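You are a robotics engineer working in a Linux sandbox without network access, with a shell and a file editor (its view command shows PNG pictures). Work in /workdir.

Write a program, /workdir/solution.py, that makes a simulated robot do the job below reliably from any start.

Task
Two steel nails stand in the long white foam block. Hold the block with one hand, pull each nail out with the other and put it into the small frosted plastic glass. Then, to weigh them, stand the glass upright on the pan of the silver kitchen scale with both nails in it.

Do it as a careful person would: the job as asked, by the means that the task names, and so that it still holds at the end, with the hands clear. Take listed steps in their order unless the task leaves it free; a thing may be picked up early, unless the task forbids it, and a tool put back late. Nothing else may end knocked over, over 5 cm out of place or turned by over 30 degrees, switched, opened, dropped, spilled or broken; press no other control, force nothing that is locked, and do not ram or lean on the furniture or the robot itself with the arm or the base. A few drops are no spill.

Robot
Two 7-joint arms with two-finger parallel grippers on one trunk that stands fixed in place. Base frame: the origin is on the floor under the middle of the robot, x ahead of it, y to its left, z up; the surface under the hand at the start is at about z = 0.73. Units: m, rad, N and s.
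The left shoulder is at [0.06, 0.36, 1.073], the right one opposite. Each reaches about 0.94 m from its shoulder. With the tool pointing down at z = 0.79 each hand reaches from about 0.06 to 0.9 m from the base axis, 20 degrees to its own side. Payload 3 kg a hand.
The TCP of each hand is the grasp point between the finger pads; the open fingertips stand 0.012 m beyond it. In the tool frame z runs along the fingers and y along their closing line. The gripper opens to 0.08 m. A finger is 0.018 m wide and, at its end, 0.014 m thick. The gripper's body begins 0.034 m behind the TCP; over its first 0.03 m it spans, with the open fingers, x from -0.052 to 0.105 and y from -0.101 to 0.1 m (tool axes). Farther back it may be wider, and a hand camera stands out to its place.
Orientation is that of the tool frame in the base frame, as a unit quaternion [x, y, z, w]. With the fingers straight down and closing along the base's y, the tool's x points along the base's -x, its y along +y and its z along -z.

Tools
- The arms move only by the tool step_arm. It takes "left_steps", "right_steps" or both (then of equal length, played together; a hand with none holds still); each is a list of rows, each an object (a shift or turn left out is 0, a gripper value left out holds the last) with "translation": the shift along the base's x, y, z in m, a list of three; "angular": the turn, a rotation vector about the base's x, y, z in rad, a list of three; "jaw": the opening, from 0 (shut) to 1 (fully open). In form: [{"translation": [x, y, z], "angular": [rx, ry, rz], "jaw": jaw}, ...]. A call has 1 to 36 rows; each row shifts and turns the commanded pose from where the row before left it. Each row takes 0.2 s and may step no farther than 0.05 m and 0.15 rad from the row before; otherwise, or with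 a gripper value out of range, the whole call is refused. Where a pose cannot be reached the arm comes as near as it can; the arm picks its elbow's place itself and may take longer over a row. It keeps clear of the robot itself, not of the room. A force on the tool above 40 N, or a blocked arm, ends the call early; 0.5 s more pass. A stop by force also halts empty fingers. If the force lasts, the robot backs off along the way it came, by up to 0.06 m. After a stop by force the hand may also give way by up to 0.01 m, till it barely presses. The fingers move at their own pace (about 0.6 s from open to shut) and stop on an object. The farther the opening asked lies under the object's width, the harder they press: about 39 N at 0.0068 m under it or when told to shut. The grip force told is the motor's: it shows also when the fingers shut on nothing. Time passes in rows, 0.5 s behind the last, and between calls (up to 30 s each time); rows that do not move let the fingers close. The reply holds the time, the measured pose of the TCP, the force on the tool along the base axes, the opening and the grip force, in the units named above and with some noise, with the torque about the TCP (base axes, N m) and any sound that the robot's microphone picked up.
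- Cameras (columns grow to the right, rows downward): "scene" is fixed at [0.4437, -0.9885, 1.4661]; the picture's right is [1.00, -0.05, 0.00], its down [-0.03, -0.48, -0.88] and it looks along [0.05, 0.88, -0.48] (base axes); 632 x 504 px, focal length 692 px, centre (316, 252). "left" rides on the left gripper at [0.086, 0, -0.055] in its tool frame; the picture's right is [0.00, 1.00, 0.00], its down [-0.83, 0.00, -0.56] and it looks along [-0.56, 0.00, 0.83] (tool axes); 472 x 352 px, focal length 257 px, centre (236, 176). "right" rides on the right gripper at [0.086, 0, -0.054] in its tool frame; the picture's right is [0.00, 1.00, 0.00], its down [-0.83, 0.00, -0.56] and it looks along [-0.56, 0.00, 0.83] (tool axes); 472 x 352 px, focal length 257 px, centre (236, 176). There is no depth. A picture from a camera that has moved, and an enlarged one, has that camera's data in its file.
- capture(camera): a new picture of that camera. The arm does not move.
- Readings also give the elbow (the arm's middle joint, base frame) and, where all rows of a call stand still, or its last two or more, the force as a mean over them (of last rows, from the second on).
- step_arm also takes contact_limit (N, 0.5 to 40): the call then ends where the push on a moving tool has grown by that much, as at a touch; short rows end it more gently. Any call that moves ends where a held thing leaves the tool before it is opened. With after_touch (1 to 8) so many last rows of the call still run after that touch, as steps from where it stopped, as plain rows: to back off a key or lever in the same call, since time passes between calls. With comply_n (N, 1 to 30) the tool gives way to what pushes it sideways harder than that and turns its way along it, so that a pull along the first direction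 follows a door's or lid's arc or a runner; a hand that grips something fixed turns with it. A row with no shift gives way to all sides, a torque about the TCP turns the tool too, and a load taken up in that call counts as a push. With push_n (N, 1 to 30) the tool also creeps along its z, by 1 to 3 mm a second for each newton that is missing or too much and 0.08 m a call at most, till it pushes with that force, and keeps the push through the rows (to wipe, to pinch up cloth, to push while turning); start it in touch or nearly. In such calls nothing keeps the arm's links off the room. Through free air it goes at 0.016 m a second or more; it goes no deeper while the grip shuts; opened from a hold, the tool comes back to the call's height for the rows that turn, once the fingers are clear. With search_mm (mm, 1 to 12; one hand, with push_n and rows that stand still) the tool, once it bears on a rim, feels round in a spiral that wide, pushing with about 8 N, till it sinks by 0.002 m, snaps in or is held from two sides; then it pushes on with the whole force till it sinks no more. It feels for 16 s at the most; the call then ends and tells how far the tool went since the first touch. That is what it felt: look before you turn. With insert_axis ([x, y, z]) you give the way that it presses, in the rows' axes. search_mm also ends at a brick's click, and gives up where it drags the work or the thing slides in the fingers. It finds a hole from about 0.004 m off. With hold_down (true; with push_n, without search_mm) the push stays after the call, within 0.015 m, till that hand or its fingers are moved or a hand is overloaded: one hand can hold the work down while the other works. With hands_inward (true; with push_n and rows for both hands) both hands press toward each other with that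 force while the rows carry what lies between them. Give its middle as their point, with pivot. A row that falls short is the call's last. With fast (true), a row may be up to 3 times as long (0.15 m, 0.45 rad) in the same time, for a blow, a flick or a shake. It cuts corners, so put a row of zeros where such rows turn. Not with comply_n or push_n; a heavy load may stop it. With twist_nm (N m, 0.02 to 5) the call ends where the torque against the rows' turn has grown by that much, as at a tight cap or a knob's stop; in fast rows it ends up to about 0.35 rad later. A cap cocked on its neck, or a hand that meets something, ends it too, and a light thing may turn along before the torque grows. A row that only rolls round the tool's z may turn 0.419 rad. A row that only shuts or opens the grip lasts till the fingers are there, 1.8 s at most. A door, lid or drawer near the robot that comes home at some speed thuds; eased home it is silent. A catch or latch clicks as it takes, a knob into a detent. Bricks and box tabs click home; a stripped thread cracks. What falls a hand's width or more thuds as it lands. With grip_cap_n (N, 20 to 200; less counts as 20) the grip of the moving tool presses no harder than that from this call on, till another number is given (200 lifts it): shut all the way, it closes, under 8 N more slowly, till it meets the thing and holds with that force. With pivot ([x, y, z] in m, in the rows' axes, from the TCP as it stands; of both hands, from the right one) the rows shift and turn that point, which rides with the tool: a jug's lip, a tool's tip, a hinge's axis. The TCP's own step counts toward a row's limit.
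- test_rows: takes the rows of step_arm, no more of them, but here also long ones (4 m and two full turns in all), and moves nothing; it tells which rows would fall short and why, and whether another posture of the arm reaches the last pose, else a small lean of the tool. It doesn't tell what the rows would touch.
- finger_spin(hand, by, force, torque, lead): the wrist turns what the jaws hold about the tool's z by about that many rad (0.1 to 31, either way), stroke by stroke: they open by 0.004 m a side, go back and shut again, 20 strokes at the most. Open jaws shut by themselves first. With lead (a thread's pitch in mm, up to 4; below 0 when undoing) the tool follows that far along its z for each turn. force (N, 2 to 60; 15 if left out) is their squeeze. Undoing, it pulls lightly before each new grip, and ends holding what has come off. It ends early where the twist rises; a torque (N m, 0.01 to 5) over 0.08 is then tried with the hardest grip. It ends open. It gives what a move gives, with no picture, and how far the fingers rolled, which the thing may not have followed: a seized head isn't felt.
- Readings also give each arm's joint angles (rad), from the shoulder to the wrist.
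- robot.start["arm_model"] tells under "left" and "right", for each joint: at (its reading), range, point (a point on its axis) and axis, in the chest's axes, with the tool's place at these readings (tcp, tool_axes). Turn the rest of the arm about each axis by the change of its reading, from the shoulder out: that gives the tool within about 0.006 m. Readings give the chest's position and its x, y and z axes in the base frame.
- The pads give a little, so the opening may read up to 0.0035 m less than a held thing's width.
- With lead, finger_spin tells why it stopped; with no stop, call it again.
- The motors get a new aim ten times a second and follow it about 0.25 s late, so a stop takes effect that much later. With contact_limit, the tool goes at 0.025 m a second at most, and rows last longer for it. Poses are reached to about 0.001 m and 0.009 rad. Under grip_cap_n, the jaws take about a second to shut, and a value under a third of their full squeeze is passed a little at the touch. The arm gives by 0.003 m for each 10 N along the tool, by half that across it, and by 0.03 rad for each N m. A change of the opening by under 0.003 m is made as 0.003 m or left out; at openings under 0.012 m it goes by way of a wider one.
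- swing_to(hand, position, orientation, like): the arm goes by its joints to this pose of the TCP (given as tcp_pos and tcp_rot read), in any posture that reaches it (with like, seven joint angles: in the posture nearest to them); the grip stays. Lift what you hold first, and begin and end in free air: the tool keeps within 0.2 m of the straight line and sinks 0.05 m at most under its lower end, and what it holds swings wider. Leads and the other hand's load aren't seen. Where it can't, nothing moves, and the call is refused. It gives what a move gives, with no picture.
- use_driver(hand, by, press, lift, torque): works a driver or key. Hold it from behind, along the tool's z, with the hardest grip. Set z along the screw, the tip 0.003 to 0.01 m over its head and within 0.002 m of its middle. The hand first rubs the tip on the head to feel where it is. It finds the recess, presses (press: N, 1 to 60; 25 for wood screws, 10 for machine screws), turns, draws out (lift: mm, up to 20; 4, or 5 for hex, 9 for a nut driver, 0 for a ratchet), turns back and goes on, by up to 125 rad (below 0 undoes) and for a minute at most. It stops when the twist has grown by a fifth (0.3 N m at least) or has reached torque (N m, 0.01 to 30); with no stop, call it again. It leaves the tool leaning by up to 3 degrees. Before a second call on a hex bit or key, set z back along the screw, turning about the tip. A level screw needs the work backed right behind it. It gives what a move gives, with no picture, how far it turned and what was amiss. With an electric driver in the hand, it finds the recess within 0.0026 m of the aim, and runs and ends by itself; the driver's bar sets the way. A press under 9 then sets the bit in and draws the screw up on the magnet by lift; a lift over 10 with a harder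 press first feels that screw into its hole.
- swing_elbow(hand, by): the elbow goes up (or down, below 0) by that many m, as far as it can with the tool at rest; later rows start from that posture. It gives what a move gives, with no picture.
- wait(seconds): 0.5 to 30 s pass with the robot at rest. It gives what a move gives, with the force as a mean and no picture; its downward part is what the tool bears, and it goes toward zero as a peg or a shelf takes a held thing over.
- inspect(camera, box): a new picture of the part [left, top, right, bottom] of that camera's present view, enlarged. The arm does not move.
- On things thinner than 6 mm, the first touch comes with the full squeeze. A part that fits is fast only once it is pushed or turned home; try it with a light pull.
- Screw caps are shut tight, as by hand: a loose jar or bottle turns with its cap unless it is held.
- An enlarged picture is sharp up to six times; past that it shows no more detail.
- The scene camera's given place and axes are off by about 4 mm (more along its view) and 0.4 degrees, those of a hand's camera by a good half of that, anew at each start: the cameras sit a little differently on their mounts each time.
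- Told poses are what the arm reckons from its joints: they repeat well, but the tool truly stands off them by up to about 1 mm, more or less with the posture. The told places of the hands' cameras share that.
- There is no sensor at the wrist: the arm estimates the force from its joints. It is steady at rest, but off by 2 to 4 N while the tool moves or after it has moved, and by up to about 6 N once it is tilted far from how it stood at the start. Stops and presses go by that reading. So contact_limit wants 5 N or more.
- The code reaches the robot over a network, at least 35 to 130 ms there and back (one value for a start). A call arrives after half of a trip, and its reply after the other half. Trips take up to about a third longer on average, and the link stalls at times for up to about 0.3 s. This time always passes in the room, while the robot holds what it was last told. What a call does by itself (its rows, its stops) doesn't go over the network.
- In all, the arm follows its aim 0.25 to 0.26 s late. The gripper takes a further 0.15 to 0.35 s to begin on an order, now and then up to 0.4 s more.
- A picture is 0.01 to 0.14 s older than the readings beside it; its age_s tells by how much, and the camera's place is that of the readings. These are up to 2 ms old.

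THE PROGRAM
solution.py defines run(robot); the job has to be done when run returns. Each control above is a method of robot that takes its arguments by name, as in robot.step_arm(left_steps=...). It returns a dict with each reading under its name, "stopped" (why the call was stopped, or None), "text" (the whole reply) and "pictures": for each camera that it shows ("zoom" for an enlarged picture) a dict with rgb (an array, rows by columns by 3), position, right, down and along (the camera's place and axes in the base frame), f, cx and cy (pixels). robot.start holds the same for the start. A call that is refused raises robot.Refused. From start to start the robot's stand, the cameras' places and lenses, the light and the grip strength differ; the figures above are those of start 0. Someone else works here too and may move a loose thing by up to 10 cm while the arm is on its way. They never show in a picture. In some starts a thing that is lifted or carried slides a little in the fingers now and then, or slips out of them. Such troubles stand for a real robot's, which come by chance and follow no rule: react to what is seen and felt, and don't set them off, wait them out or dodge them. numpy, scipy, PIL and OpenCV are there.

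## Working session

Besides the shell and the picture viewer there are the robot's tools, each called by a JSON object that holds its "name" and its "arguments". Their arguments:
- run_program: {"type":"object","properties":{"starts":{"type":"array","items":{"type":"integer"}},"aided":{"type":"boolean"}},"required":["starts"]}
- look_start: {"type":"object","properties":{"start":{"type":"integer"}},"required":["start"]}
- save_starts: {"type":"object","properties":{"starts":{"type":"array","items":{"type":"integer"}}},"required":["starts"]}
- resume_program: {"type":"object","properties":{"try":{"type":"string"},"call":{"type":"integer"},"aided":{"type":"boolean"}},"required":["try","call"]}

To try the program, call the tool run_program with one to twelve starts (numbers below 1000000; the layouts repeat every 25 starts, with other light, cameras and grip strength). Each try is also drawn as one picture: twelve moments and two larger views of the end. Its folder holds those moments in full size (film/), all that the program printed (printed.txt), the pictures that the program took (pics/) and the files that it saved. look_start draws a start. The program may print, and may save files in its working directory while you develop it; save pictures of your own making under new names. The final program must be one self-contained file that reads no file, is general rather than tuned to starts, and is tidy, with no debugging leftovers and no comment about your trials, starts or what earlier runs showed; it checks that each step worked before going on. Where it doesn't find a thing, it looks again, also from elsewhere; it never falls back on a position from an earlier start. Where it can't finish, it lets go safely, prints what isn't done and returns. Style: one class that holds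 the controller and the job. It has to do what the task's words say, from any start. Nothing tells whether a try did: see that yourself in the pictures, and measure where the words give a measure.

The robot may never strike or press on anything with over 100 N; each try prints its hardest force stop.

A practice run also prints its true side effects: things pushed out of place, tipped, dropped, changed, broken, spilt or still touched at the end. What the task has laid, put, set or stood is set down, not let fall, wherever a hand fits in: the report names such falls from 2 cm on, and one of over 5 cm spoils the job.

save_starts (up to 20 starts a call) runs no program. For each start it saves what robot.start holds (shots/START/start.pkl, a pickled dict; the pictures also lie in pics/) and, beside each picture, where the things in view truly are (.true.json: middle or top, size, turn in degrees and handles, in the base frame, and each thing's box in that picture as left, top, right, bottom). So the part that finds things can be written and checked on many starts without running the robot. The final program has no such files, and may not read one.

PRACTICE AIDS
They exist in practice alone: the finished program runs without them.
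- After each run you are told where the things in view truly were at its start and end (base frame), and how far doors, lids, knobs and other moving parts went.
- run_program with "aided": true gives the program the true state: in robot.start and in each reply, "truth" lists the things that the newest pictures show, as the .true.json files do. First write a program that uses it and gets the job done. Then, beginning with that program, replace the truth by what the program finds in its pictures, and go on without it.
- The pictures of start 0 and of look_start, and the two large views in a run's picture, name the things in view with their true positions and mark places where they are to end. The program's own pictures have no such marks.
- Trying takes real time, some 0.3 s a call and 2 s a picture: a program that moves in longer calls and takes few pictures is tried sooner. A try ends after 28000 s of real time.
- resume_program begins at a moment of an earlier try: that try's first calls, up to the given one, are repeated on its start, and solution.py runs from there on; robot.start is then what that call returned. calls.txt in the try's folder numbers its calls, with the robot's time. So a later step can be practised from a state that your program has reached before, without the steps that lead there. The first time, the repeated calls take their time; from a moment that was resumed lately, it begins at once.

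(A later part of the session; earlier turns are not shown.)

View /workdir/view/m.png

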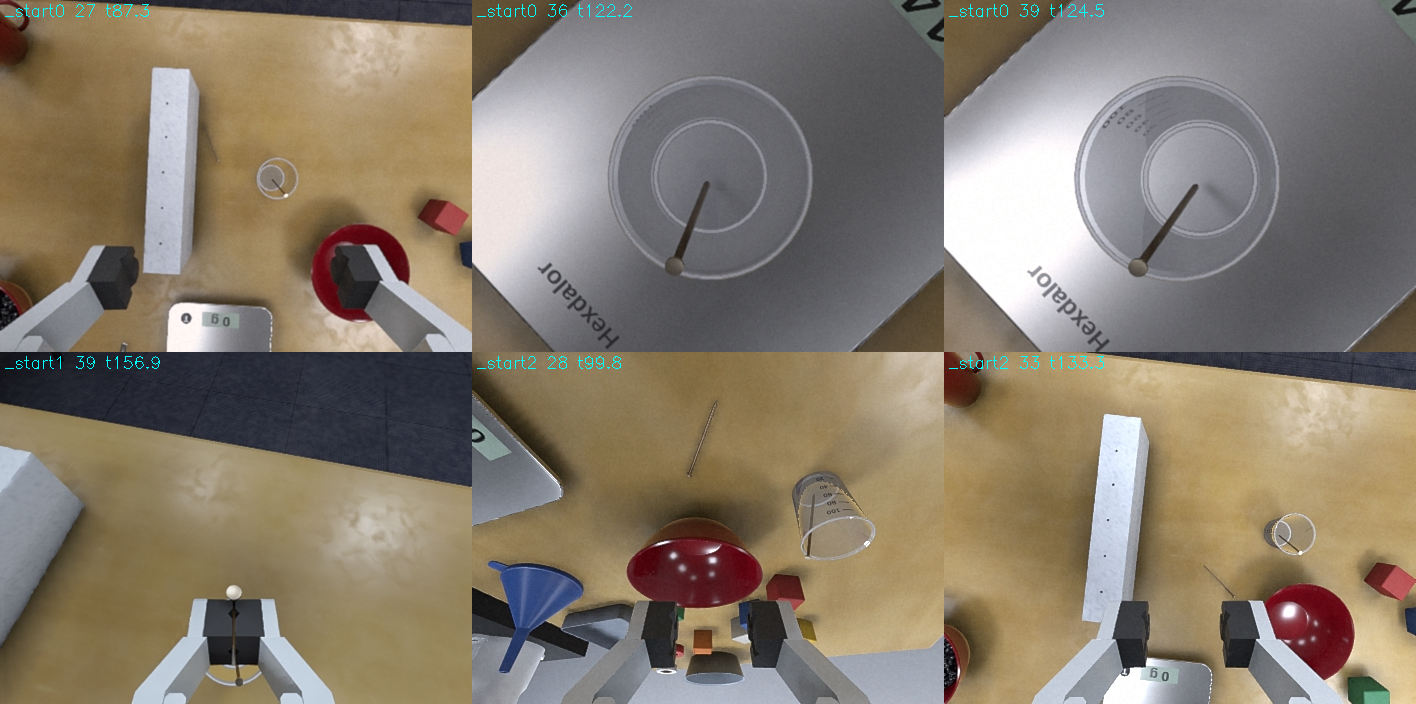

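```bash
cd /workdir && cat build.sh && wc -l src/*.py && cat src/head.py
```

```text
cd /workdir
if [ "$1" = final ]; then cat src/head.py src/job.py > solution.py; else cat src/head.py src/job.py src/tail.py $1 > solution.py; fi
python3 -c "import ast;ast.parse(open('solution.py').read())" && python3 -m pyflakes solution.py 2>/dev/null; wc -l solution.py
  418 src/head.py
  353 src/head_v1.py
  675 src/job.py
  483 src/job_v1.py
   57 src/tail.py
   19 src/x1.py
   26 src/x2.py
   30 src/x3.py
 2061 total
"""Pull two nails out of a foam block, put them into the glass and stand the glass on the kitchen scale.

A pose is [x, y, z, yaw, lean]: the place of the TCP in m, then in degrees the heading of the hand and how
far its fingers lean from straight down towards that heading. A slab is a thing's [x, y, yaw] on the table.
A view is a picture of a hand camera, split into layers that can be sampled at points of the room.
"""
import cv2
import numpy as np
from scipy.ndimage import uniform_filter1d
from scipy.optimize import minimize
from scipy.spatial.transform import Rotation

# The robot.
SIDE = {'left': 1, 'right': -1}
OTHER = {'left': 'right', 'right': 'left'}
SHOULDER = {'left': np.array([0.06, 0.36]), 'right': np.array([0.06, -0.36])}
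CAMERA_PLACE = np.array([0.086, 0.0, -0.055])
CAMERA_AIM = np.array([-0.562, 0.0, 0.827])
OPEN = 0.08

# The work.
TABLE = 0.73
BENCH = ((0.22, 1.05), (-0.65, 0.65))
BLOCK = (0.272, 0.050, 0.093)
BLOCK_TOP = TABLE + BLOCK[2]
NAILS, NAIL_LENGTH, NAIL_SHOWING, NAIL_WIDTH = 2, 0.073, 0.048, 0.0025
GLASS_RADIUS, GLASS_FOOT, GLASS_HEIGHT, GLASS_FLOOR = 0.028, 0.019, 0.066, 0.0035
GLASS = (2 * GLASS_RADIUS, 2 * GLASS_RADIUS, GLASS_HEIGHT)
SCALE = (0.220, 0.170, 0.018)
PAN_TOP = TABLE + SCALE[2]
PAN_OFFSET, DISPLAY_OFFSET = -0.018, 0.085
CLUTTER_TOP = TABLE + 0.07
MAP_STEP = 0.004
UP = np.array([0.0, 0.0, 1.0])


# ---------------------------------------------------------------------------------------------- geometry

def heading(degrees):
    angle = np.radians(degrees)
    return np.stack([np.cos(angle), np.sin(angle), np.zeros_like(angle)], -1)


def bearing(start, end):
    return np.degrees(np.arctan2(end[1] - start[1], end[0] - start[0]))


def wrap(degrees, period=360):
    return (degrees + period / 2) % period - period / 2


def apart(one, other):
    """The distance on the table."""
    return np.linalg.norm(np.asarray(one)[..., :2] - np.asarray(other)[..., :2], axis=-1)


def at_height(points, z):
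    xy = np.asarray(points, float)[..., :2]
    return np.concatenate([xy, np.full(xy.shape[:-1] + (1,), z)], -1)


def grid(xs, ys, step):
    return np.stack(np.meshgrid(np.arange(xs[0], xs[1] + 1e-9, step), np.arange(ys[0], ys[1] + 1e-9, step),
                                indexing='ij'), -1)


def around(point, reach):
    return (point[0] - reach, point[0] + reach), (point[1] - reach, point[1] + reach)


def laid_on(slab, offsets):
    """The places that lie so far along and across from the middle of a slab [x, y, yaw]."""
    return slab[:2] + np.asarray(offsets) @ heading(slab[2] + np.array([0, 90]))[:, :2]


def offsets_on(slab, places):
    return (np.asarray(places)[..., :2] - slab[:2]) @ heading(slab[2] + np.array([0, 90]))[:, :2].T


def covers(slab, size, places, margin=0.0):
    return (abs(offsets_on(slab, places)) < np.divide(size[:2], 2) + margin).all(-1)


def pose_at(point, z, yaw, lean):
    return np.array([point[0], point[1], z, yaw, lean], float)


def shifted(pose, shift):
    return pose + np.append(shift, (0, 0))


def tool_axes(pose):
    return Rotation.from_euler('ZY', (pose[3], -pose[4]), degrees=True).as_matrix() * (-1, 1, -1)


def viewpoint(target, z, yaw, lean, distance):
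    """The pose at which the hand camera looks straight at the target from that far."""
    pose = pose_at(target, z, yaw, lean)
    return shifted(pose, -tool_axes(pose) @ (CAMERA_PLACE + distance * CAMERA_AIM))


def read_axes(readings, hand):
    return Rotation.from_quat(readings[hand + '_tcp_rot']).as_matrix()


def balls_along(capsules):
    """Rows [x, y, z, radius] that fill capsules (one end, other end, radius)."""
    return np.vstack([np.linspace((*a, r), (*b, r), int(3 * np.linalg.norm(np.subtract(b, a)) / r) + 2)
                      for a, b, r in capsules])


def hand_shape(tcp, axes, opening):
    """Balls that cover the fingers, and balls that cover the rest of a hand."""
    half = opening / 2
    fingers = balls_along([((0, s * (half + 0.007), 0.004), (0, s * (half + 0.007), -0.004), 0.0135) for s in (-1, 1)]
                          + [((0, s * (half + 0.013), -0.011), (0, s * (half + 0.03), -0.036), 0.016) for s in (-1, 1)])
    body = balls_along([((0, -0.07, -0.07), (0, 0.07, -0.07), 0.05), ((-0.035, 0, -0.06), (0.09, 0, -0.07), 0.035),
                        ((0, 0, -0.11), (0, 0, -0.25), 0.07)])
    return [np.column_stack([tcp + part[:, :3] @ axes.T, part[:, 3]]) for part in (fingers, body)]


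def arm_shape(readings, hand):
    """Balls that cover the fingers, the rest of the hand and the forearm as they stand."""
    tcp, axes = np.array(readings[hand + '_tcp_pos']), read_axes(readings, hand)
    forearm = balls_along([(tcp - 0.21 * axes[:, 2], readings[hand + '_elbow'], 0.11)])
    return hand_shape(tcp, axes, readings[hand + '_gripper_width']) + [forearm]


def underside(pose, opening):
    """Points on the sides of a hand that may face the bench: the palm, the fingers' edges and the wrist."""
    palm = np.vstack([grid((-0.052, 0.105), (-0.03, 0.03), 0.01).reshape(-1, 2),
                      grid((-0.035, 0.035), (-0.1, 0.1), 0.01).reshape(-1, 2)])
    fingers = [(x, side * (opening / 2 + np.interp(z, (-0.034, -0.005), (0.044, 0.014))), z)
               for x in (-0.009, 0.009) for side in (-1, 1) for z in np.linspace(-0.034, 0.012, 8)]
    wrist = [(-0.055, y, z) for y in (-0.04, 0, 0.04) for z in np.linspace(-0.2, -0.06, 8)]
    return pose[:3] + np.vstack([at_height(palm, -0.034), fingers, wrist]) @ tool_axes(pose).T


def depths(relief, points):
    """How far the points lie under a map of the heights on the bench."""
    cells = np.rint((points[..., :2] - np.transpose(BENCH)[0]) / MAP_STEP).astype(int)
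    cells = cells.clip(0, np.subtract(relief.shape, 1))
    return relief[cells[..., 0], cells[..., 1]] - points[..., 2]


# ------------------------------------------------------------------------------------------------ vision

def project(view, points):
    local = (np.asarray(points, float) - view['position']) @ view['axes']
    return local[..., :2] / np.maximum(local[..., 2:], 1e-3) * view['f'] + view['centre']


def sample(view, layer, points):
    """The layer's values at these points of the room; nan where they are not seen."""
    pixels = np.clip(project(view, points), -9, 9999).astype(np.float32)
    count = pixels.size // 2
    rows = np.resize(pixels, (count // 1024 + 1, 1024, 2))
    values = cv2.remap(view[layer], rows, None, cv2.INTER_LINEAR, borderValue=np.nan)
    return values.ravel()[:count].reshape(pixels.shape[:-1])


def pixel_size(view, points):
    middle = np.reshape(points, (-1, 3)).mean(0)
    return max((middle - view['position']) @ view['axes'][:, 2], 0.03) / view['f']


def mount_error(view, readings, hand):
    """How far off its told place the camera seems, judged by the seams between the fingers and their dark pads."""
    tcp, axes = np.array(readings[hand + '_tcp_pos']), read_axes(readings, hand)
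    half = readings[hand + '_gripper_width'] / 2
    cell = grid((0.002, 0.017), (-0.004, 0.019), 0.0002)
    errors = []
    for side in (-1, 1):
        face = np.stack([np.full(cell.shape[:2], 0.009), side * (half + cell[..., 0]), cell[..., 1]], -1)
        patch = sample(view, 'grey', tcp + face @ axes.T)
        seam = patch[10:] - patch[:-10]
        row = seam[:, :35].mean(1).argmax()
        level = seam[row, :35].mean()
        if not np.isfinite(seam).all() or level < 0.2:
            return np.zeros(3)
        end = np.cumsum(seam[row] - level / 2).argmax()
        errors.append((0, side * (cell[row + 5, 0, 0] - 0.0095), cell[0, end, 1] - 0.0098))
    error, ray = axes @ np.mean(errors, 0), tcp - view['position']
    return error - ray * (error @ ray) / (ray @ ray)


def hidden_by(view, balls, width, height):
    pixels = grid((2, height - 1), (2, width - 1), 4)[..., ::-1]
    rays = at_height((pixels - view['centre']) / view['f'], 1) @ view['axes'].T
    rays /= np.linalg.norm(rays, axis=-1, keepdims=True)
    middles = balls[:, :3] - view['position']
    hidden = ((middles ** 2).sum(1) - np.maximum(rays @ middles.T, 0) ** 2 < balls[:, 3] ** 2).any(-1)
    return cv2.resize(hidden.astype(np.uint8), (width, height), interpolation=cv2.INTER_NEAREST) > 0


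def make_view(picture, readings, hand):
    rgb = cv2.GaussianBlur(np.asarray(picture['rgb'], np.float32), (0, 0), 0.7)
    red, green, blue = np.moveaxis(rgb, 2, 0)
    grey = rgb.mean(2)
    view = {'position': np.array(picture['position']), 'f': picture['f'],
            'axes': np.column_stack([picture['right'], picture['down'], picture['along']]),
            'centre': np.array([picture['cx'], picture['cy']]), 'grey': np.log(grey + 20)}
    view['position'] -= mount_error(view, readings, hand)
    robot = np.vstack(arm_shape(readings, hand)[:1] + arm_shape(readings, OTHER[hand]))
    hidden = hidden_by(view, robot, *grey.shape[::-1])

    warm = (red - blue) / (red + blue + 10)
    vivid = np.ptp(rgb, axis=2) / (rgb.max(2) + rgb.min(2) + 10)
    wood = (warm > 0.12) & (green > 0.65 * red) & ~hidden
    wood_warm, wood_grey = (np.median(warm[wood]), np.median(grey[wood])) if wood.sum() > 500 else (0.25, 120)
    neutral = np.minimum(wood_warm - 0.15 - warm, 0.2 - vivid) / 0.07
    layers = {'neutral': np.clip(neutral, -1, 1),
              'white': np.clip(np.minimum(neutral, (grey / wood_grey - 0.6) / 0.15), -1, 1),
              'wood': (neutral < 0) & (warm > 0.03) & (green > 0.62 * red) & (green < red),
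              'coloured': (green < 0.55 * red) | (warm < -0.2) | (grey < 0.4 * wood_grey),
              'green': (green - (red + blue) / 2) / (grey + 10),
              'red': np.log(red + 20) - np.log(blue + 20) / 2,
              'blue': np.log(blue + 20), 'grey': view['grey']}
    view.update({name: np.where(hidden, np.nan, layer).astype(np.float32) for name, layer in layers.items()})
    return view


def footprint(view, layer, places, heights):
    """+1 where a thing of that colour could stand between these heights, -1 where none can, 0 where unseen."""
    values = np.array([sample(view, layer, at_height(places, z)) for z in heights])
    lowest = np.nan_to_num(values, nan=1).min(0)
    return np.where(np.isnan(values).any(0), np.minimum(lowest, 0), lowest)


def rough_slabs(view, layer, size, heights, region=BENCH):
    """The likeliest slabs of that size and colour."""
    step = 0.005
    places = grid(*region, step)
    plan = footprint(view, layer, places, heights).astype(np.float32)
    cell = grid(*around((0, 0), step * np.ceil((np.hypot(*size[:2]) / 2 + 0.02) / step)), step)
    best, best_yaw = np.full(plan.shape, -9.0), np.zeros(plan.shape)
    for yaw in range(-90, 90, 4):
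        depth = np.minimum(size[0] / 2 - abs(cell @ heading(yaw)[:2]), size[1] / 2 - abs(cell @ heading(yaw + 90)[:2]))
        inside, outside = (depth > 0) & (depth < 0.025), (depth < 0) & (depth > -0.015)
        kernel = (inside / inside.sum() - outside / outside.sum()).astype(np.float32)
        score = cv2.filter2D(plan, -1, kernel, borderType=cv2.BORDER_CONSTANT)
        best_yaw[score > best] = yaw
        best = np.maximum(best, score)
    for _ in range(4):
        peak = np.unravel_index(best.argmax(), best.shape)
        best[apart(places, places[peak]) < 0.1] = -9
        yield np.append(places[peak], best_yaw[peak])


def fit_slab(view, layer, size, heights, guess):
    """The slab near the guess, the contrast of its two sides and two ends, and the share of it in that colour."""
    spread = np.linspace(-0.42, 0.42, 24)[:, None]
    normals = np.array([(0, -1), (0, 1), (-1, 0), (1, 0)])[:, None]
    rim = (normals / 2 + spread * normals[..., ::-1]) * size[:2]
    units = np.array([0.004, 0.004, 2.0])

    def contrast(slab, depths):
        steps = np.reshape(depths, (-1, 1, 1, 1)) * normals
        inner, outer = (footprint(view, layer, laid_on(slab, rim + s * steps), heights) for s in (-1, 1))
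        return (inner - outer).mean((0, 2)) / 2

    change = minimize(lambda c: -contrast(guess + c * units, (0.001, 0.003, 0.005)).mean(), np.zeros(3),
                      method='Nelder-Mead', options={'initial_simplex': np.eye(4, 3, -1), 'xatol': 0.02}).x
    slab = guess + change * units
    inside = footprint(view, layer, laid_on(slab, grid(*around((0, 0), 0.38), 0.04) * size[:2]), heights)
    return slab, contrast(slab, 0.008), (inside > 0).sum() / max((inside != 0).sum(), 1)


def find_block(view):
    """The foam block as a slab, its yaw pointing away from the robot."""
    shape = 'white', BLOCK, (TABLE, BLOCK_TOP)
    for guess in rough_slabs(view, *shape):
        block, edges, filled = fit_slab(view, *shape, guess)
        if edges[:2].min() > 0.45 and edges[2:].max() > 0.5 and filled > 0.93:
            return np.append(block[:2], wrap(block[2], 180))
    return None


def find_scale(view):
    """The scale as a slab, its yaw pointing to the green display that tells it from other grey things."""
    shape = 'neutral', SCALE, (PAN_TOP - 0.006, PAN_TOP)
    display = grid((-0.009, 0.009), (-0.025, 0.025), 0.002) + (DISPLAY_OFFSET, 0)
    for guess in rough_slabs(view, *shape):
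        scale, edges, filled = fit_slab(view, *shape, guess)
        ends = [np.nan_to_num(sample(view, 'green', at_height(laid_on(scale, s * display), PAN_TOP))).mean()
                for s in (-1, 1)]
        if np.sort(edges)[1] > 0.4 and filled > 0.8 and max(ends) > 0.025 and np.ptp(ends) > 0.02:
            return scale + (0, 0, 180 * np.argmin(ends))
    return None


def find_clutter(view):
    """A map of the places on the bench where no bare table is seen."""
    bare = [sample(view, 'wood', at_height(grid(*BENCH, MAP_STEP), TABLE + z)) > 0.5 for z in (0.02, 0.05)]
    return cv2.morphologyEx((~bare[0] & ~bare[1]).astype(np.uint8), cv2.MORPH_OPEN, np.ones((5, 5))) > 0


def ridge(view, points, normals, width):
    """How much brighter each point is than its neighbours to the one side and to the other."""
    middle = sample(view, 'blue', points)
    return np.array([middle - sample(view, 'blue', points + s * width * normals) for s in (-1, 1)])


def fit_rim(view, guess, z):
    """The bright ring near the guess: its brightness, its middle and whether enough of it shows to be a rim."""
    spokes = heading(np.arange(0, 360, 7.5))
    middles = at_height(grid(*around(guess, 0.003), 0.0005).reshape(-1, 1, 2), z)
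    radii = GLASS_RADIUS * np.array([0.97, 1.0, 1.03]).reshape(-1, 1, 1, 1)
    light = ridge(view, middles + radii * spokes, spokes, max(0.0025, 2.2 * pixel_size(view, middles)))
    brightness = np.nan_to_num(np.clip(light.mean(0), -0.1, 0.3)).mean(-1)
    size, place = np.unravel_index(brightness.argmax(), brightness.shape)
    ring, middle = np.maximum(light.min(0), -light.max(0))[size, place], middles[place, 0]
    seen = np.isfinite(ring)
    inside = np.nan_to_num(sample(view, 'coloured', middle + 0.7 * GLASS_RADIUS * spokes)).mean()
    whole = seen.mean() > 0.45 and (ring[seen] > 0.02).mean() > 0.5 and inside < 0.4
    return brightness[size, place] / max(seen.mean(), 0.7), middle[:2], whole


def find_glass(view, floor=TABLE, region=BENCH):
    """The middle of the glass's foot, if it stands upright at that height. Its rim shows less well on steel."""
    step = 0.0015
    places = grid(*region, step)
    plan = sample(view, 'blue', at_height(places, floor + GLASS_HEIGHT))
    bright = cv2.morphologyEx(np.nan_to_num(plan), cv2.MORPH_TOPHAT,
                              cv2.getStructuringElement(cv2.MORPH_ELLIPSE, (5, 5)))
    bright = np.minimum(bright, 0.12) * cv2.erode(np.isfinite(plan).astype(np.uint8), np.ones((5, 5)))
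    off = abs(np.linalg.norm(grid(*around((0, 0), 0.036), step), axis=-1) - GLASS_RADIUS)
    on, beside = off < 0.0013, (off > 0.003) & (off < 0.007)
    kernel = (on / on.sum() - beside / beside.sum()).astype(np.float32)
    score = cv2.filter2D(bright.astype(np.float32), -1, kernel, borderType=cv2.BORDER_CONSTANT)
    best, glass = 0.1 if floor == TABLE else 0.06, None
    for _ in range(10):
        peak = places[np.unravel_index(score.argmax(), score.shape)]
        score[apart(places, peak) < 0.008] = -1
        brightness, middle, whole = fit_rim(view, peak, floor + GLASS_HEIGHT)
        if whole and brightness > best:
            best, glass = brightness, at_height(middle, floor)
    return glass


def find_lying_glass(view, region):
    """The glass as a slab, if it lies on the table, its yaw pointing from its mouth to its foot."""
    shape = 'neutral', (GLASS_HEIGHT + 0.012, GLASS_RADIUS + GLASS_FOOT), (TABLE + GLASS_RADIUS - 0.004,)
    half = grid((0.008, 0.032), (-0.032, 0.032), 0.002)
    for guess in rough_slabs(view, *shape, region):
        glass, edges, filled = fit_slab(view, *shape, guess)
        widths = [0.066 * (footprint(view, 'neutral', laid_on(glass, s * half), shape[2]) > 0).mean() for s in (-1, 1)]
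        if edges.min() > 0.5 and filled > 0.93 and np.ptp(widths) > 0.002:
            return glass + (0, 0, 180 * np.argmax(widths))
    return None


def darkness(view, points, directions, full=0.25):
    """From 0 to 1, how plainly each point lies on a thin dark line that runs in its direction."""
    across = np.cross(directions, points - view['position'])
    across /= np.linalg.norm(across, axis=-1, keepdims=True) + 1e-9
    dark = -ridge(view, points, across, max(0.0028, 2.5 * pixel_size(view, points))).max(0)
    return np.nan_to_num(np.clip(dark / full, 0, 1))


def find_standing_nails(view, places):
    """Those of the places on the block's top from which a dark shaft rises, the plainest first."""
    feet = at_height(places, BLOCK_TOP).reshape(-1, 3)
    slope = max(apart(feet.mean(0), view['position']) / (view['position'][2] - BLOCK_TOP), 0.1)

    def dark(heights):
        return darkness(view, feet[:, None] + heights[:, None] * UP, UP).mean(1)

    shaft = dark(np.linspace(0.001, NAIL_SHOWING - 0.008, 24))
    foot = dark(np.linspace(0.0005, 0.004, 4) / slope) - dark(-np.linspace(0.001, 0.005, 4) / slope)
    score = np.where((shaft > 0.3) & (foot > 0.3), shaft + foot / 2, 0)
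    nails = []
    while score.max() > 0 and len(nails) < NAILS:
        distance = apart(feet, feet[score.argmax()])
        nails.append(feet[(distance < 0.003) & (score > score.max() - 0.08), :2].mean(0))
        score[distance < 0.02] = 0
    return nails


def find_lying_nail(view, middle, reach):
    """A nail on the table as a slab: a dull line of its length, with wood on both sides."""
    cell = grid(*around((0, 0), reach), 0.001)
    length = round(1000 * NAIL_LENGTH)
    best, nail = 0.8, None
    for yaw in range(-90, 90, 3):
        places = laid_on(np.append(middle[:2], yaw), cell)
        plan, wood = (sample(view, layer, at_height(places, TABLE + 0.001)) for layer in ('red', 'wood'))
        plan = np.mean([np.roll(plan, along, 0) for along in range(-3, 4)], 0)
        dip = np.minimum(np.roll(plan, 5, 1), np.roll(plan, -5, 1)) - plan
        line = np.nan_to_num(np.clip((dip - 0.01) / 0.03, 0, 1))
        bare = np.nan_to_num(np.prod([np.roll(wood, across, 1) for across in (-12, -8, -4, 4, 8, 12)], 0))
        beyond = cv2.dilate(uniform_filter1d(line, 16, 0), np.ones((1, 5)))
        goes_on = np.maximum(np.roll(beyond, length // 2 + 14, 0), np.roll(beyond, -length // 2 - 14, 0))
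        score = uniform_filter1d(bare * (line + np.nan_to_num(dip).clip(0, 0.2) / 2), length, 0) - goes_on / 2
        if score.max() > best:
            best, nail = score.max(), np.append(places[np.unravel_index(score.argmax(), score.shape)], yaw)
    return nail


def count_nails(view, glass):
    """How many separate dark lines run from the glass's floor up to its rim."""
    tips = grid(*around(glass, GLASS_FOOT), 0.002).reshape(-1, 2)
    tips = at_height(tips[apart(tips, glass) < GLASS_FOOT - 0.002], glass[2] + GLASS_FLOOR)
    heads = glass + GLASS_HEIGHT * UP + (GLASS_RADIUS - 0.003) * heading(np.arange(0, 360, 3.0))
    lines = (heads[None] - tips[:, None]).reshape(-1, 1, 3)
    points = np.repeat(tips, len(heads), 0)[:, None] + np.linspace(0.12, 0.88, 20)[:, None] * lines
    seen_at = project(view, points) * pixel_size(view, points)
    length = apart(seen_at[:, 0], seen_at[:, -1])
    dark = darkness(view, points, lines, 0.12) * (length[:, None] > 0.012)
    for count in range(NAILS):
        shown = dark.mean(1)
        if shown.max() <= 0.6:
            return count
        best = (shown + 5 * length * (shown > 0.6)).argmax()
        start, run = seen_at[best, 0], seen_at[best, -1] - seen_at[best, 0]
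        share = np.clip((seen_at - start) @ run / (run @ run), 0, 1.3)
        dark[apart(seen_at, start + share[..., None] * run) < 0.004] = 0
    return NAILS
```

```bash
cd /workdir && sed -n 1,420p src/job.py
```

```text
# ------------------------------------------------------------------------------------------------- poses

TRIES, ROUNDS = 4, 14
FREE_AIR, TURNING_AIR, CLEAR_AIR = 0.90, 0.95, 1.03
NAIL_GRIP = BLOCK_TOP + 0.036
NAIL_MIDDLE = BLOCK_TOP + NAIL_SHOWING - NAIL_LENGTH / 2
NAIL_END_GRIP = 0.022
NAIL_RELEASE = GLASS_HEIGHT + 0.015
GLASS_GRIP = 0.053
MOST_LEAN = 45
SWINGS = 0, -25, -50, -75, -100, -125, 20


def parked(hand):
    return pose_at((0.5, 0.34 * SIDE[hand]), CLEAR_AIR, 0, 0)


def survey_poses(hand):
    """Poses from which a hand's camera sees the far and the near part of its half of the bench."""
    spots = ((0.72, 0.12, -10, -5, 0.40), (0.72, 0.34, 0, -5, 0.42),
             (0.43, 0.02, -85, 15, 0.48), (0.48, 0.25, 0, -15, 0.42))
    return [viewpoint((x, y * SIDE[hand]), TABLE + 0.03, yaw * SIDE[hand], lean, distance)
            for x, y, yaw, lean, distance in spots]


def least_lean(hand, point):
    """How far the fingers have to lean outwards for the arm to reach the point."""
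    leans = np.arange(0, 91, 5)
    reach = 0.704 + 0.207 * np.sin(np.radians(leans)) + 0.088 * np.cos(np.radians(leans))
    enough = leans[reach >= apart(point, SHOULDER[hand])]
    return enough[0] if len(enough) else 90


def wrist_yaw(hand, point, yaw):
    """The same heading, counted within the wrist's range."""
    middle = bearing(SHOULDER[hand], point) - 45 * SIDE[hand]
    return middle + wrap(yaw - middle)


def reversed_yaw(hand, point, swing=0):
    """The heading that puts the hand's camera on the far side, away from the other hand and the robot."""
    return bearing(SHOULDER[hand], point) - SIDE[hand] * (180 + swing)


def bird_pose(hand, place, z=TABLE + 0.43, swing=-25):
    """The pose at which the hand's camera looks straight down on a place from that height."""
    return viewpoint(place, z, reversed_yaw(hand, place, swing), -34, 0)


def grips_on_lying_nail(hand, nail):
    """Poses that grip one end of the nail. Gripped askew, it turns to lie along the hand's heading."""
    for skew in (0, 20, -20, 40, -40, 55, -55):
        for lean in (15, 0, -10):
            for turn in (0, 180):
                end = laid_on(nail + (0, 0, turn), (-NAIL_END_GRIP, 0))
                pose = pose_at(end, TABLE + 0.004, wrist_yaw(hand, end, nail[2] + turn + skew), lean)
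                yield shifted(pose, -0.011 * tool_axes(pose)[:, 2])


def side_of(block, point):
    return 'left' if offsets_on(block, point)[1] > 0 else 'right'


def moved_by(old, new):
    """How far a slab has gone, or a point a hand's width from its middle."""
    ends = [(-0.1, 0), (0.1, 0)]
    return apart(laid_on(old, ends), laid_on(new, ends)).max()


def gap_between(balls, others):
    return (np.linalg.norm(balls[:, None, :3] - others[:, :3], axis=-1) - balls[:, 3:] - others[:, 3]).min()


class NailWeighing:
    """The controller and the job. The puller does the work; the holder holds the block, then watches the scale."""

    def __init__(self, robot):
        self.robot = robot
        self.readings = dict(robot.start)
        self.heard = ''
        self.puller, self.holder = 'right', 'left'
        self.holding = False
        self.taken_at = None
        self.block = self.glass = self.scale = None
        self.clutter = False
        self.nails = []
        self.in_glass, self.wanted = 0, NAILS
        self.weighed = False

    # ---------------------------------------------------------------------------------------- controller

    def call(self, control, **arguments):
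        reply = getattr(self.robot, control)(**arguments)
        self.readings.update(reply)
        self.heard += ' '.join(line for line in reply['text'].splitlines() if 'heard' in line)
        return reply

    def pose(self, hand):
        tcp, axes = self.readings[hand + '_tcp_pos'], read_axes(self.readings, hand)
        yaw, lean = np.degrees([np.arctan2(-axes[0, 1], axes[1, 1]), np.arctan2(-axes[2, 0], -axes[2, 2])])
        return pose_at(tcp, tcp[2], wrist_yaw(hand, tcp, yaw), lean)

    def is_at(self, hand, pose):
        miss = self.pose(hand) - pose
        return np.linalg.norm(miss[:3]) < 0.005 and abs(miss[3:]).max() < 4

    def width(self, hand):
        return self.readings[hand + '_gripper_width']

    def squeeze(self, hand):
        return self.readings[hand + '_grip_force']

    def rows(self, hand, way, step, turn_step=7.5):
        here, axes = self.pose(hand), read_axes(self.readings, hand)
        rows = []
        for there in way:
            change = there - here
            count = int(max(np.linalg.norm(change[:3]) / step, np.linalg.norm(change[3:]) / turn_step)) + 1
            for between in np.linspace(here, there, count + 1)[1:]:
                turn = Rotation.from_matrix(tool_axes(between) @ axes.T).as_rotvec()
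                turn *= min(1, np.radians(1.1 * turn_step) / (np.linalg.norm(turn) + 1e-9))
                axes = Rotation.from_rotvec(turn).as_matrix() @ axes
                rows.append({'translation': (change[:3] / count).tolist(), 'angular': turn.tolist()})
            here = there
        return rows

    def reaches(self, hand, pose):
        """Whether the hand can come down to the pose from the free air."""
        rows = self.rows(hand, [pose_at(pose, max(pose[2], FREE_AIR), *pose[3:]), pose], 0.06, 15)
        return 'every row is in reach' in self.robot.test_rows(**{hand + '_steps': rows})['text']

    def move(self, hand, goal, step=0.04, jaw=None, **limits):
        """Go straight to a pose and tell whether the hand got there. The holder's grip on the soft foam
        can pass for a lost hold; the move goes on after that."""
        for _ in range(2 * TRIES):
            rows = self.rows(hand, [goal], step)
            if jaw is not None:
                rows[0]['jaw'] = jaw / OPEN
            stopped = self.call('step_arm', **{hand + '_steps': rows[:36]}, **limits)['stopped']
            if stopped and not ('left the tool' in stopped and self.holder in stopped):
                return False
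            if not stopped and len(rows) <= 36:
                break
        return self.is_at(hand, goal)

    def move_to_height(self, hand, z, step=0.02, **options):
        here = self.pose(hand)
        return self.move(hand, pose_at(here, z, *here[3:]), step, **options)

    def travel(self, hand, goal, **options):
        """Go to a pose by way of the free air above the work."""
        here = self.pose(hand)
        level = TURNING_AIR if abs(goal[3] - here[3]) > 60 else FREE_AIR
        if here[2] < level - 0.005 and not self.move_to_height(hand, level):
            return False
        if goal[2] < level - 0.005 and not self.move(hand, pose_at(goal, level, *goal[3:]), **options):
            return False
        return self.move(hand, goal, **options)

    def park(self, hand):
        pose = parked(hand)
        if -SIDE[hand] * self.pose(hand)[3] > 100:
            pose[3] = reversed_yaw(hand, pose, -30)
        if not (self.is_at(hand, pose) or self.travel(hand, pose)):
            raise RuntimeError(f'the {hand} hand could not get out of the way')

    def swap_hands(self):
        self.park(self.puller)
        self.puller, self.holder = self.holder, self.puller

    def jaw(self, hand, opening):
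        for _ in range(2):
            if not self.call('step_arm', **{hand + '_steps': [{'jaw': opening / OPEN}] * 4})['stopped']:
                break

    def grips(self, width):
        """Whether the puller squeezes something about that wide. A slack grip is read a second time."""
        if self.taken_at is None:
            return False
        if self.squeeze(self.puller) < 2:
            self.call('wait', seconds=0.5)
        return self.squeeze(self.puller) > 2 and abs(self.width(self.puller) / width - 1) < 0.6

    def has_nail(self):
        return self.grips(NAIL_WIDTH)

    def has_glass(self):
        return self.grips(GLASS[0])

    def close_puller(self, *openings):
        self.taken_at = self.pose(self.puller)
        for opening in openings:
            self.jaw(self.puller, opening)

    def open_puller(self, opening=OPEN):
        self.jaw(self.puller, opening)
        self.taken_at = None
        self.move_to_height(self.puller, max(self.pose(self.puller)[2], FREE_AIR))

    def set_down(self, z):
        """Lower the puller to that height, or till what it holds stands and it can sink no farther."""
        hand = self.puller
        if self.pose(hand)[2] > z + 0.04:
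            self.move_to_height(hand, z + 0.03, 0.01, contact_limit=8)
        for _ in range(2 * TRIES):
            before = self.pose(hand)[2]
            self.move_to_height(hand, z - 0.003, 0.003, contact_limit=5)
            if not z + 0.003 < self.pose(hand)[2] < before - 0.002:
                break

    def look(self, hand):
        return make_view(self.call('capture', camera=hand)['pictures'][hand], self.readings, hand)

    def magnify(self, hand, view, point, radius):
        """An enlarged view of what lies round a point of the present view."""
        size = np.array(view['grey'].shape[::-1])
        half = size * min(radius / pixel_size(view, point) / size[1], 0.5)
        middle = np.clip(project(view, point), half, size - half)
        box = np.append(middle - half, middle + half).astype(int).tolist()
        return make_view(self.call('inspect', camera=hand, box=box)['pictures']['zoom'], self.readings, hand)

    # ------------------------------------------------------------------------------------------ the bench

    def floor_at(self, place):
        return PAN_TOP if self.scale is not None and covers(self.scale, SCALE, place) else TABLE

    def pan(self):
        return at_height(laid_on(self.scale, (PAN_OFFSET, 0)), PAN_TOP)

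    def things(self):
        """The known things as (slab, size, height of the top), the glass first."""
        things = [(at_height(self.glass, 0), GLASS, self.glass[2] + GLASS_HEIGHT), (self.block, BLOCK, BLOCK_TOP)]
        things += [(at_height(laid_on(self.block, nail), 0), (0.01, 0.01), BLOCK_TOP + NAIL_SHOWING)
                   for nail in self.nails]
        return things + ([] if self.scale is None else [(self.scale, SCALE, PAN_TOP)])

    def relief(self, with_glass=False):
        """A map of the heights on the bench."""
        places = grid(*BENCH, MAP_STEP)
        tops = [top * covers(slab, size, places, 0.005) for slab, size, top in self.things()[0 if with_glass else 1:]]
        return np.maximum(np.max(tops, 0), np.where(self.clutter, CLUTTER_TOP, TABLE))

    def roomiest(self, poses, opening, relief, most=np.inf):
        """The first of the poses within the puller's reach that dip least into the things on the bench."""
        poses = list(poses)
        dips = [depths(relief, underside(pose, opening)).clip(0).sum() for pose in poses]
        for index in np.argsort(dips, kind='stable'):
            if dips[index] <= most and self.reaches(self.puller, poses[index]):
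                return poses[index]
        return None

    def roomiest_for_either_hand(self, poses_for, *limits):
        for _ in SIDE:
            pose = self.roomiest(poses_for(self.puller), *limits)
            if pose is not None:
                return pose
            self.swap_hands()
        return None

    def bare_places(self):
        """Places on the table with room for the glass, the nearest to it first."""
        places = at_height(grid(*around(self.glass, 0.21), 0.03).reshape(-1, 2), TABLE)
        patch = at_height(grid(*around((0, 0), 0.04), 0.01).reshape(-1, 2), 0)
        places = places[(depths(self.relief(), places[:, None] + patch) <= 0).all(1)]
        return [place for place in places[apart(places, self.glass).argsort()] if least_lean(self.puller, place) == 0]

    # ------------------------------------------------------------------------------------------- looking

    def first_sight(self, hand, find, poses):
        """Look from one pose after the other till the thing is found."""
        for pose in poses:
            if self.is_at(hand, pose) or self.reaches(hand, pose) and self.travel(hand, pose):
                found = find(self.look(hand))
                if found is not None:
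                    return found
        return None

    def search_bench(self, name, find):
        for spot in range(len(survey_poses(self.puller))):
            for hand in (self.puller, self.holder):
                self.park(OTHER[hand])
                found = self.first_sight(hand, find, [survey_poses(hand)[spot]])
                if found is not None:
                    self.park(self.holder)
                    return found
        raise RuntimeError(f'the {name} was not found')

    def poses_above(self, place):
        shifts = (0, 0), (-0.08, 0), (0, 0.08 * SIDE[self.puller]), (0.05, -0.05 * SIDE[self.puller])
        return [bird_pose(self.puller, place[:2] + shift) for shift in shifts]

    def note_things(self, view):
        """Note where the view shows the block and the glass. Gives the glass, if it stands near where it was."""
        block = None if self.holding else find_block(view)
        if block is not None and moved_by(self.block, block) > 0.015:
            self.block = block
        for floor in sorted((TABLE, PAN_TOP), key=lambda z: z != self.glass[2]):
            glass = find_glass(view, floor, around(self.glass, 0.16))
            if glass is not None and self.floor_at(glass) == floor:
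                self.glass = glass
                return glass
        return None

    def note_bench(self, view):
        """Note the known things and whatever else stands on the bench, from a view straight down."""
        self.note_things(view)
        places = grid(*BENCH, MAP_STEP)
        known = np.any([covers(slab, size, places, 0.02) for slab, size, _ in self.things()], 0)
        self.clutter = find_clutter(view) & ~known
        return view

    def glass_is_still_there(self):
        """Find the glass again and tell whether the puller can go on as it was aiming."""
        glass, block, pose = self.glass, self.block, self.pose(self.puller)
        if self.first_sight(self.puller, self.note_things, [pose] + self.poses_above(glass)) is None:
            if self.has_nail() or not self.stand_glass_up():
                self.release_block()
                self.glass = self.search_bench('glass', find_glass)
        return apart(self.glass, glass) < 0.006 and self.block is block and self.is_at(self.puller, pose)

    def count_nails_in_glass(self, expected):
        """Look straight down into the glass, and from two sides too if nails seem to be missing."""
        self.in_glass, sides = 0, [0, 0.03, -0.03]
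        for _ in range(2 * TRIES):
            hand = self.puller
            pose = bird_pose(hand, self.glass, self.glass[2] + GLASS_HEIGHT + 0.2, 0)
            self.travel(hand, shifted(pose, sides[0] * heading(pose[3] + 90)), jaw=OPEN)
            if self.glass_is_still_there():
                view = self.magnify(hand, self.look(hand), self.glass + GLASS_HEIGHT * UP, 0.05)
                glass = find_glass(view, self.glass[2], around(self.glass, 0.045))
                self.in_glass = max(self.in_glass, count_nails(view, self.glass if glass is None else glass))
                sides.pop(0)
                if self.in_glass >= expected or not sides:
                    return

    def watch_block(self):
        """Find the block and the nails that stand in it from the side, with the puller's camera."""
        def find_nails(view):
            block = self.block if self.holding else find_block(view)
            if block is None:
                return None
            self.block = block
            nails = find_standing_nails(view, laid_on(block, grid((-0.13, 0.13), (-0.02, 0.02), 0.001)))
            sightings.append([offsets_on(block, nail) for nail in nails[:NAILS - self.in_glass]])
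            return nails if len(nails) >= NAILS - self.in_glass else None

        def poses():
            return [viewpoint(self.block, BLOCK_TOP - 0.013, self.block[2] - SIDE[self.puller] * turn, 10, distance)
                    for turn, distance in ((80, 0.30), (60, 0.34), (100, 0.36), (70, 0.42))]

        sightings = []
        self.first_sight(self.puller, find_nails, poses())
        if not sightings and not self.holding:
            self.block = self.search_bench('foam block', find_block)
            self.first_sight(self.puller, find_nails, poses())
        self.nails = sorted(max(sightings[::-1], key=len, default=[]), key=lambda nail: nail[0])

    def block_is_still_there(self):
        block = find_block(self.look(self.puller))
        return block is not None and moved_by(self.block, block) < 0.007

    def watch_scale(self):
        """Look at the scale from the holder's side."""
        side = SIDE[self.holder]
        target = (0.43, 0.02 * side) if self.scale is None else self.scale
        poses = [viewpoint(target, TABLE + 0.03, -side * turn, 15, distance)
                 for turn, distance in ((85, 0.48), (65, 0.52), (100, 0.54))]
        return self.first_sight(self.holder, find_scale, poses)

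    def locate_scale(self):
        scale = self.watch_scale()
        self.scale = self.search_bench('scale', find_scale) if scale is None else scale

    def scale_has_moved(self):
        scale = self.watch_scale()
        moved = scale is not None and moved_by(self.scale, scale) > 0.015
        if moved:
            self.scale = scale
        return moved

    # ---------------------------------------------------------------------------------- holding the block

    def holder_should_pull(self):
        """The hand on the glass's side pulls, unless the next nail is out of its reach."""
        nail = laid_on(self.block, self.nails[0])
        own, other = least_lean(self.puller, nail), least_lean(self.holder, nail)
        if own > MOST_LEAN:
            return other < own
        return side_of(self.block, self.glass) == self.holder and other < MOST_LEAN - 5

    def hold_block(self):
        """Take the near end of the block while the puller's camera watches that it stays put."""
        hand, block = self.holder, self.block
        along = heading(block[2])
        grip = pose_at(laid_on(block, (0.012 - BLOCK[0] / 2, 0)), BLOCK_TOP - 0.022, block[2], 38)
        self.holding = True
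        if (self.travel(hand, shifted(grip, 0.13 * UP - 0.07 * along), jaw=OPEN)
                and self.move(hand, shifted(grip, 0.04 * UP - 0.035 * along)) and self.block_is_still_there()
                and self.move(hand, grip, 0.01, contact_limit=8) and self.block_is_still_there()):
            self.jaw(hand, BLOCK[1] + 0.016)
            self.jaw(hand, BLOCK[1] - 0.008)
            if self.squeeze(hand) > 0.6:
                return
        self.release_block()

    def release_block(self):
        hand, here = self.holder, self.pose(self.holder)
        if self.holding:
            self.jaw(hand, OPEN)
            self.holding = False
            self.move(hand, shifted(here, 0.06 * UP - 0.05 * heading(here[3])))
        self.park(hand)

    # ------------------------------------------------------------------------------------------- the nails

    def pull_nail(self):
        """Pull the nearest nail straight up and bring it into the glass."""
        hand, nail = self.puller, laid_on(self.block, self.nails.pop(0))
```

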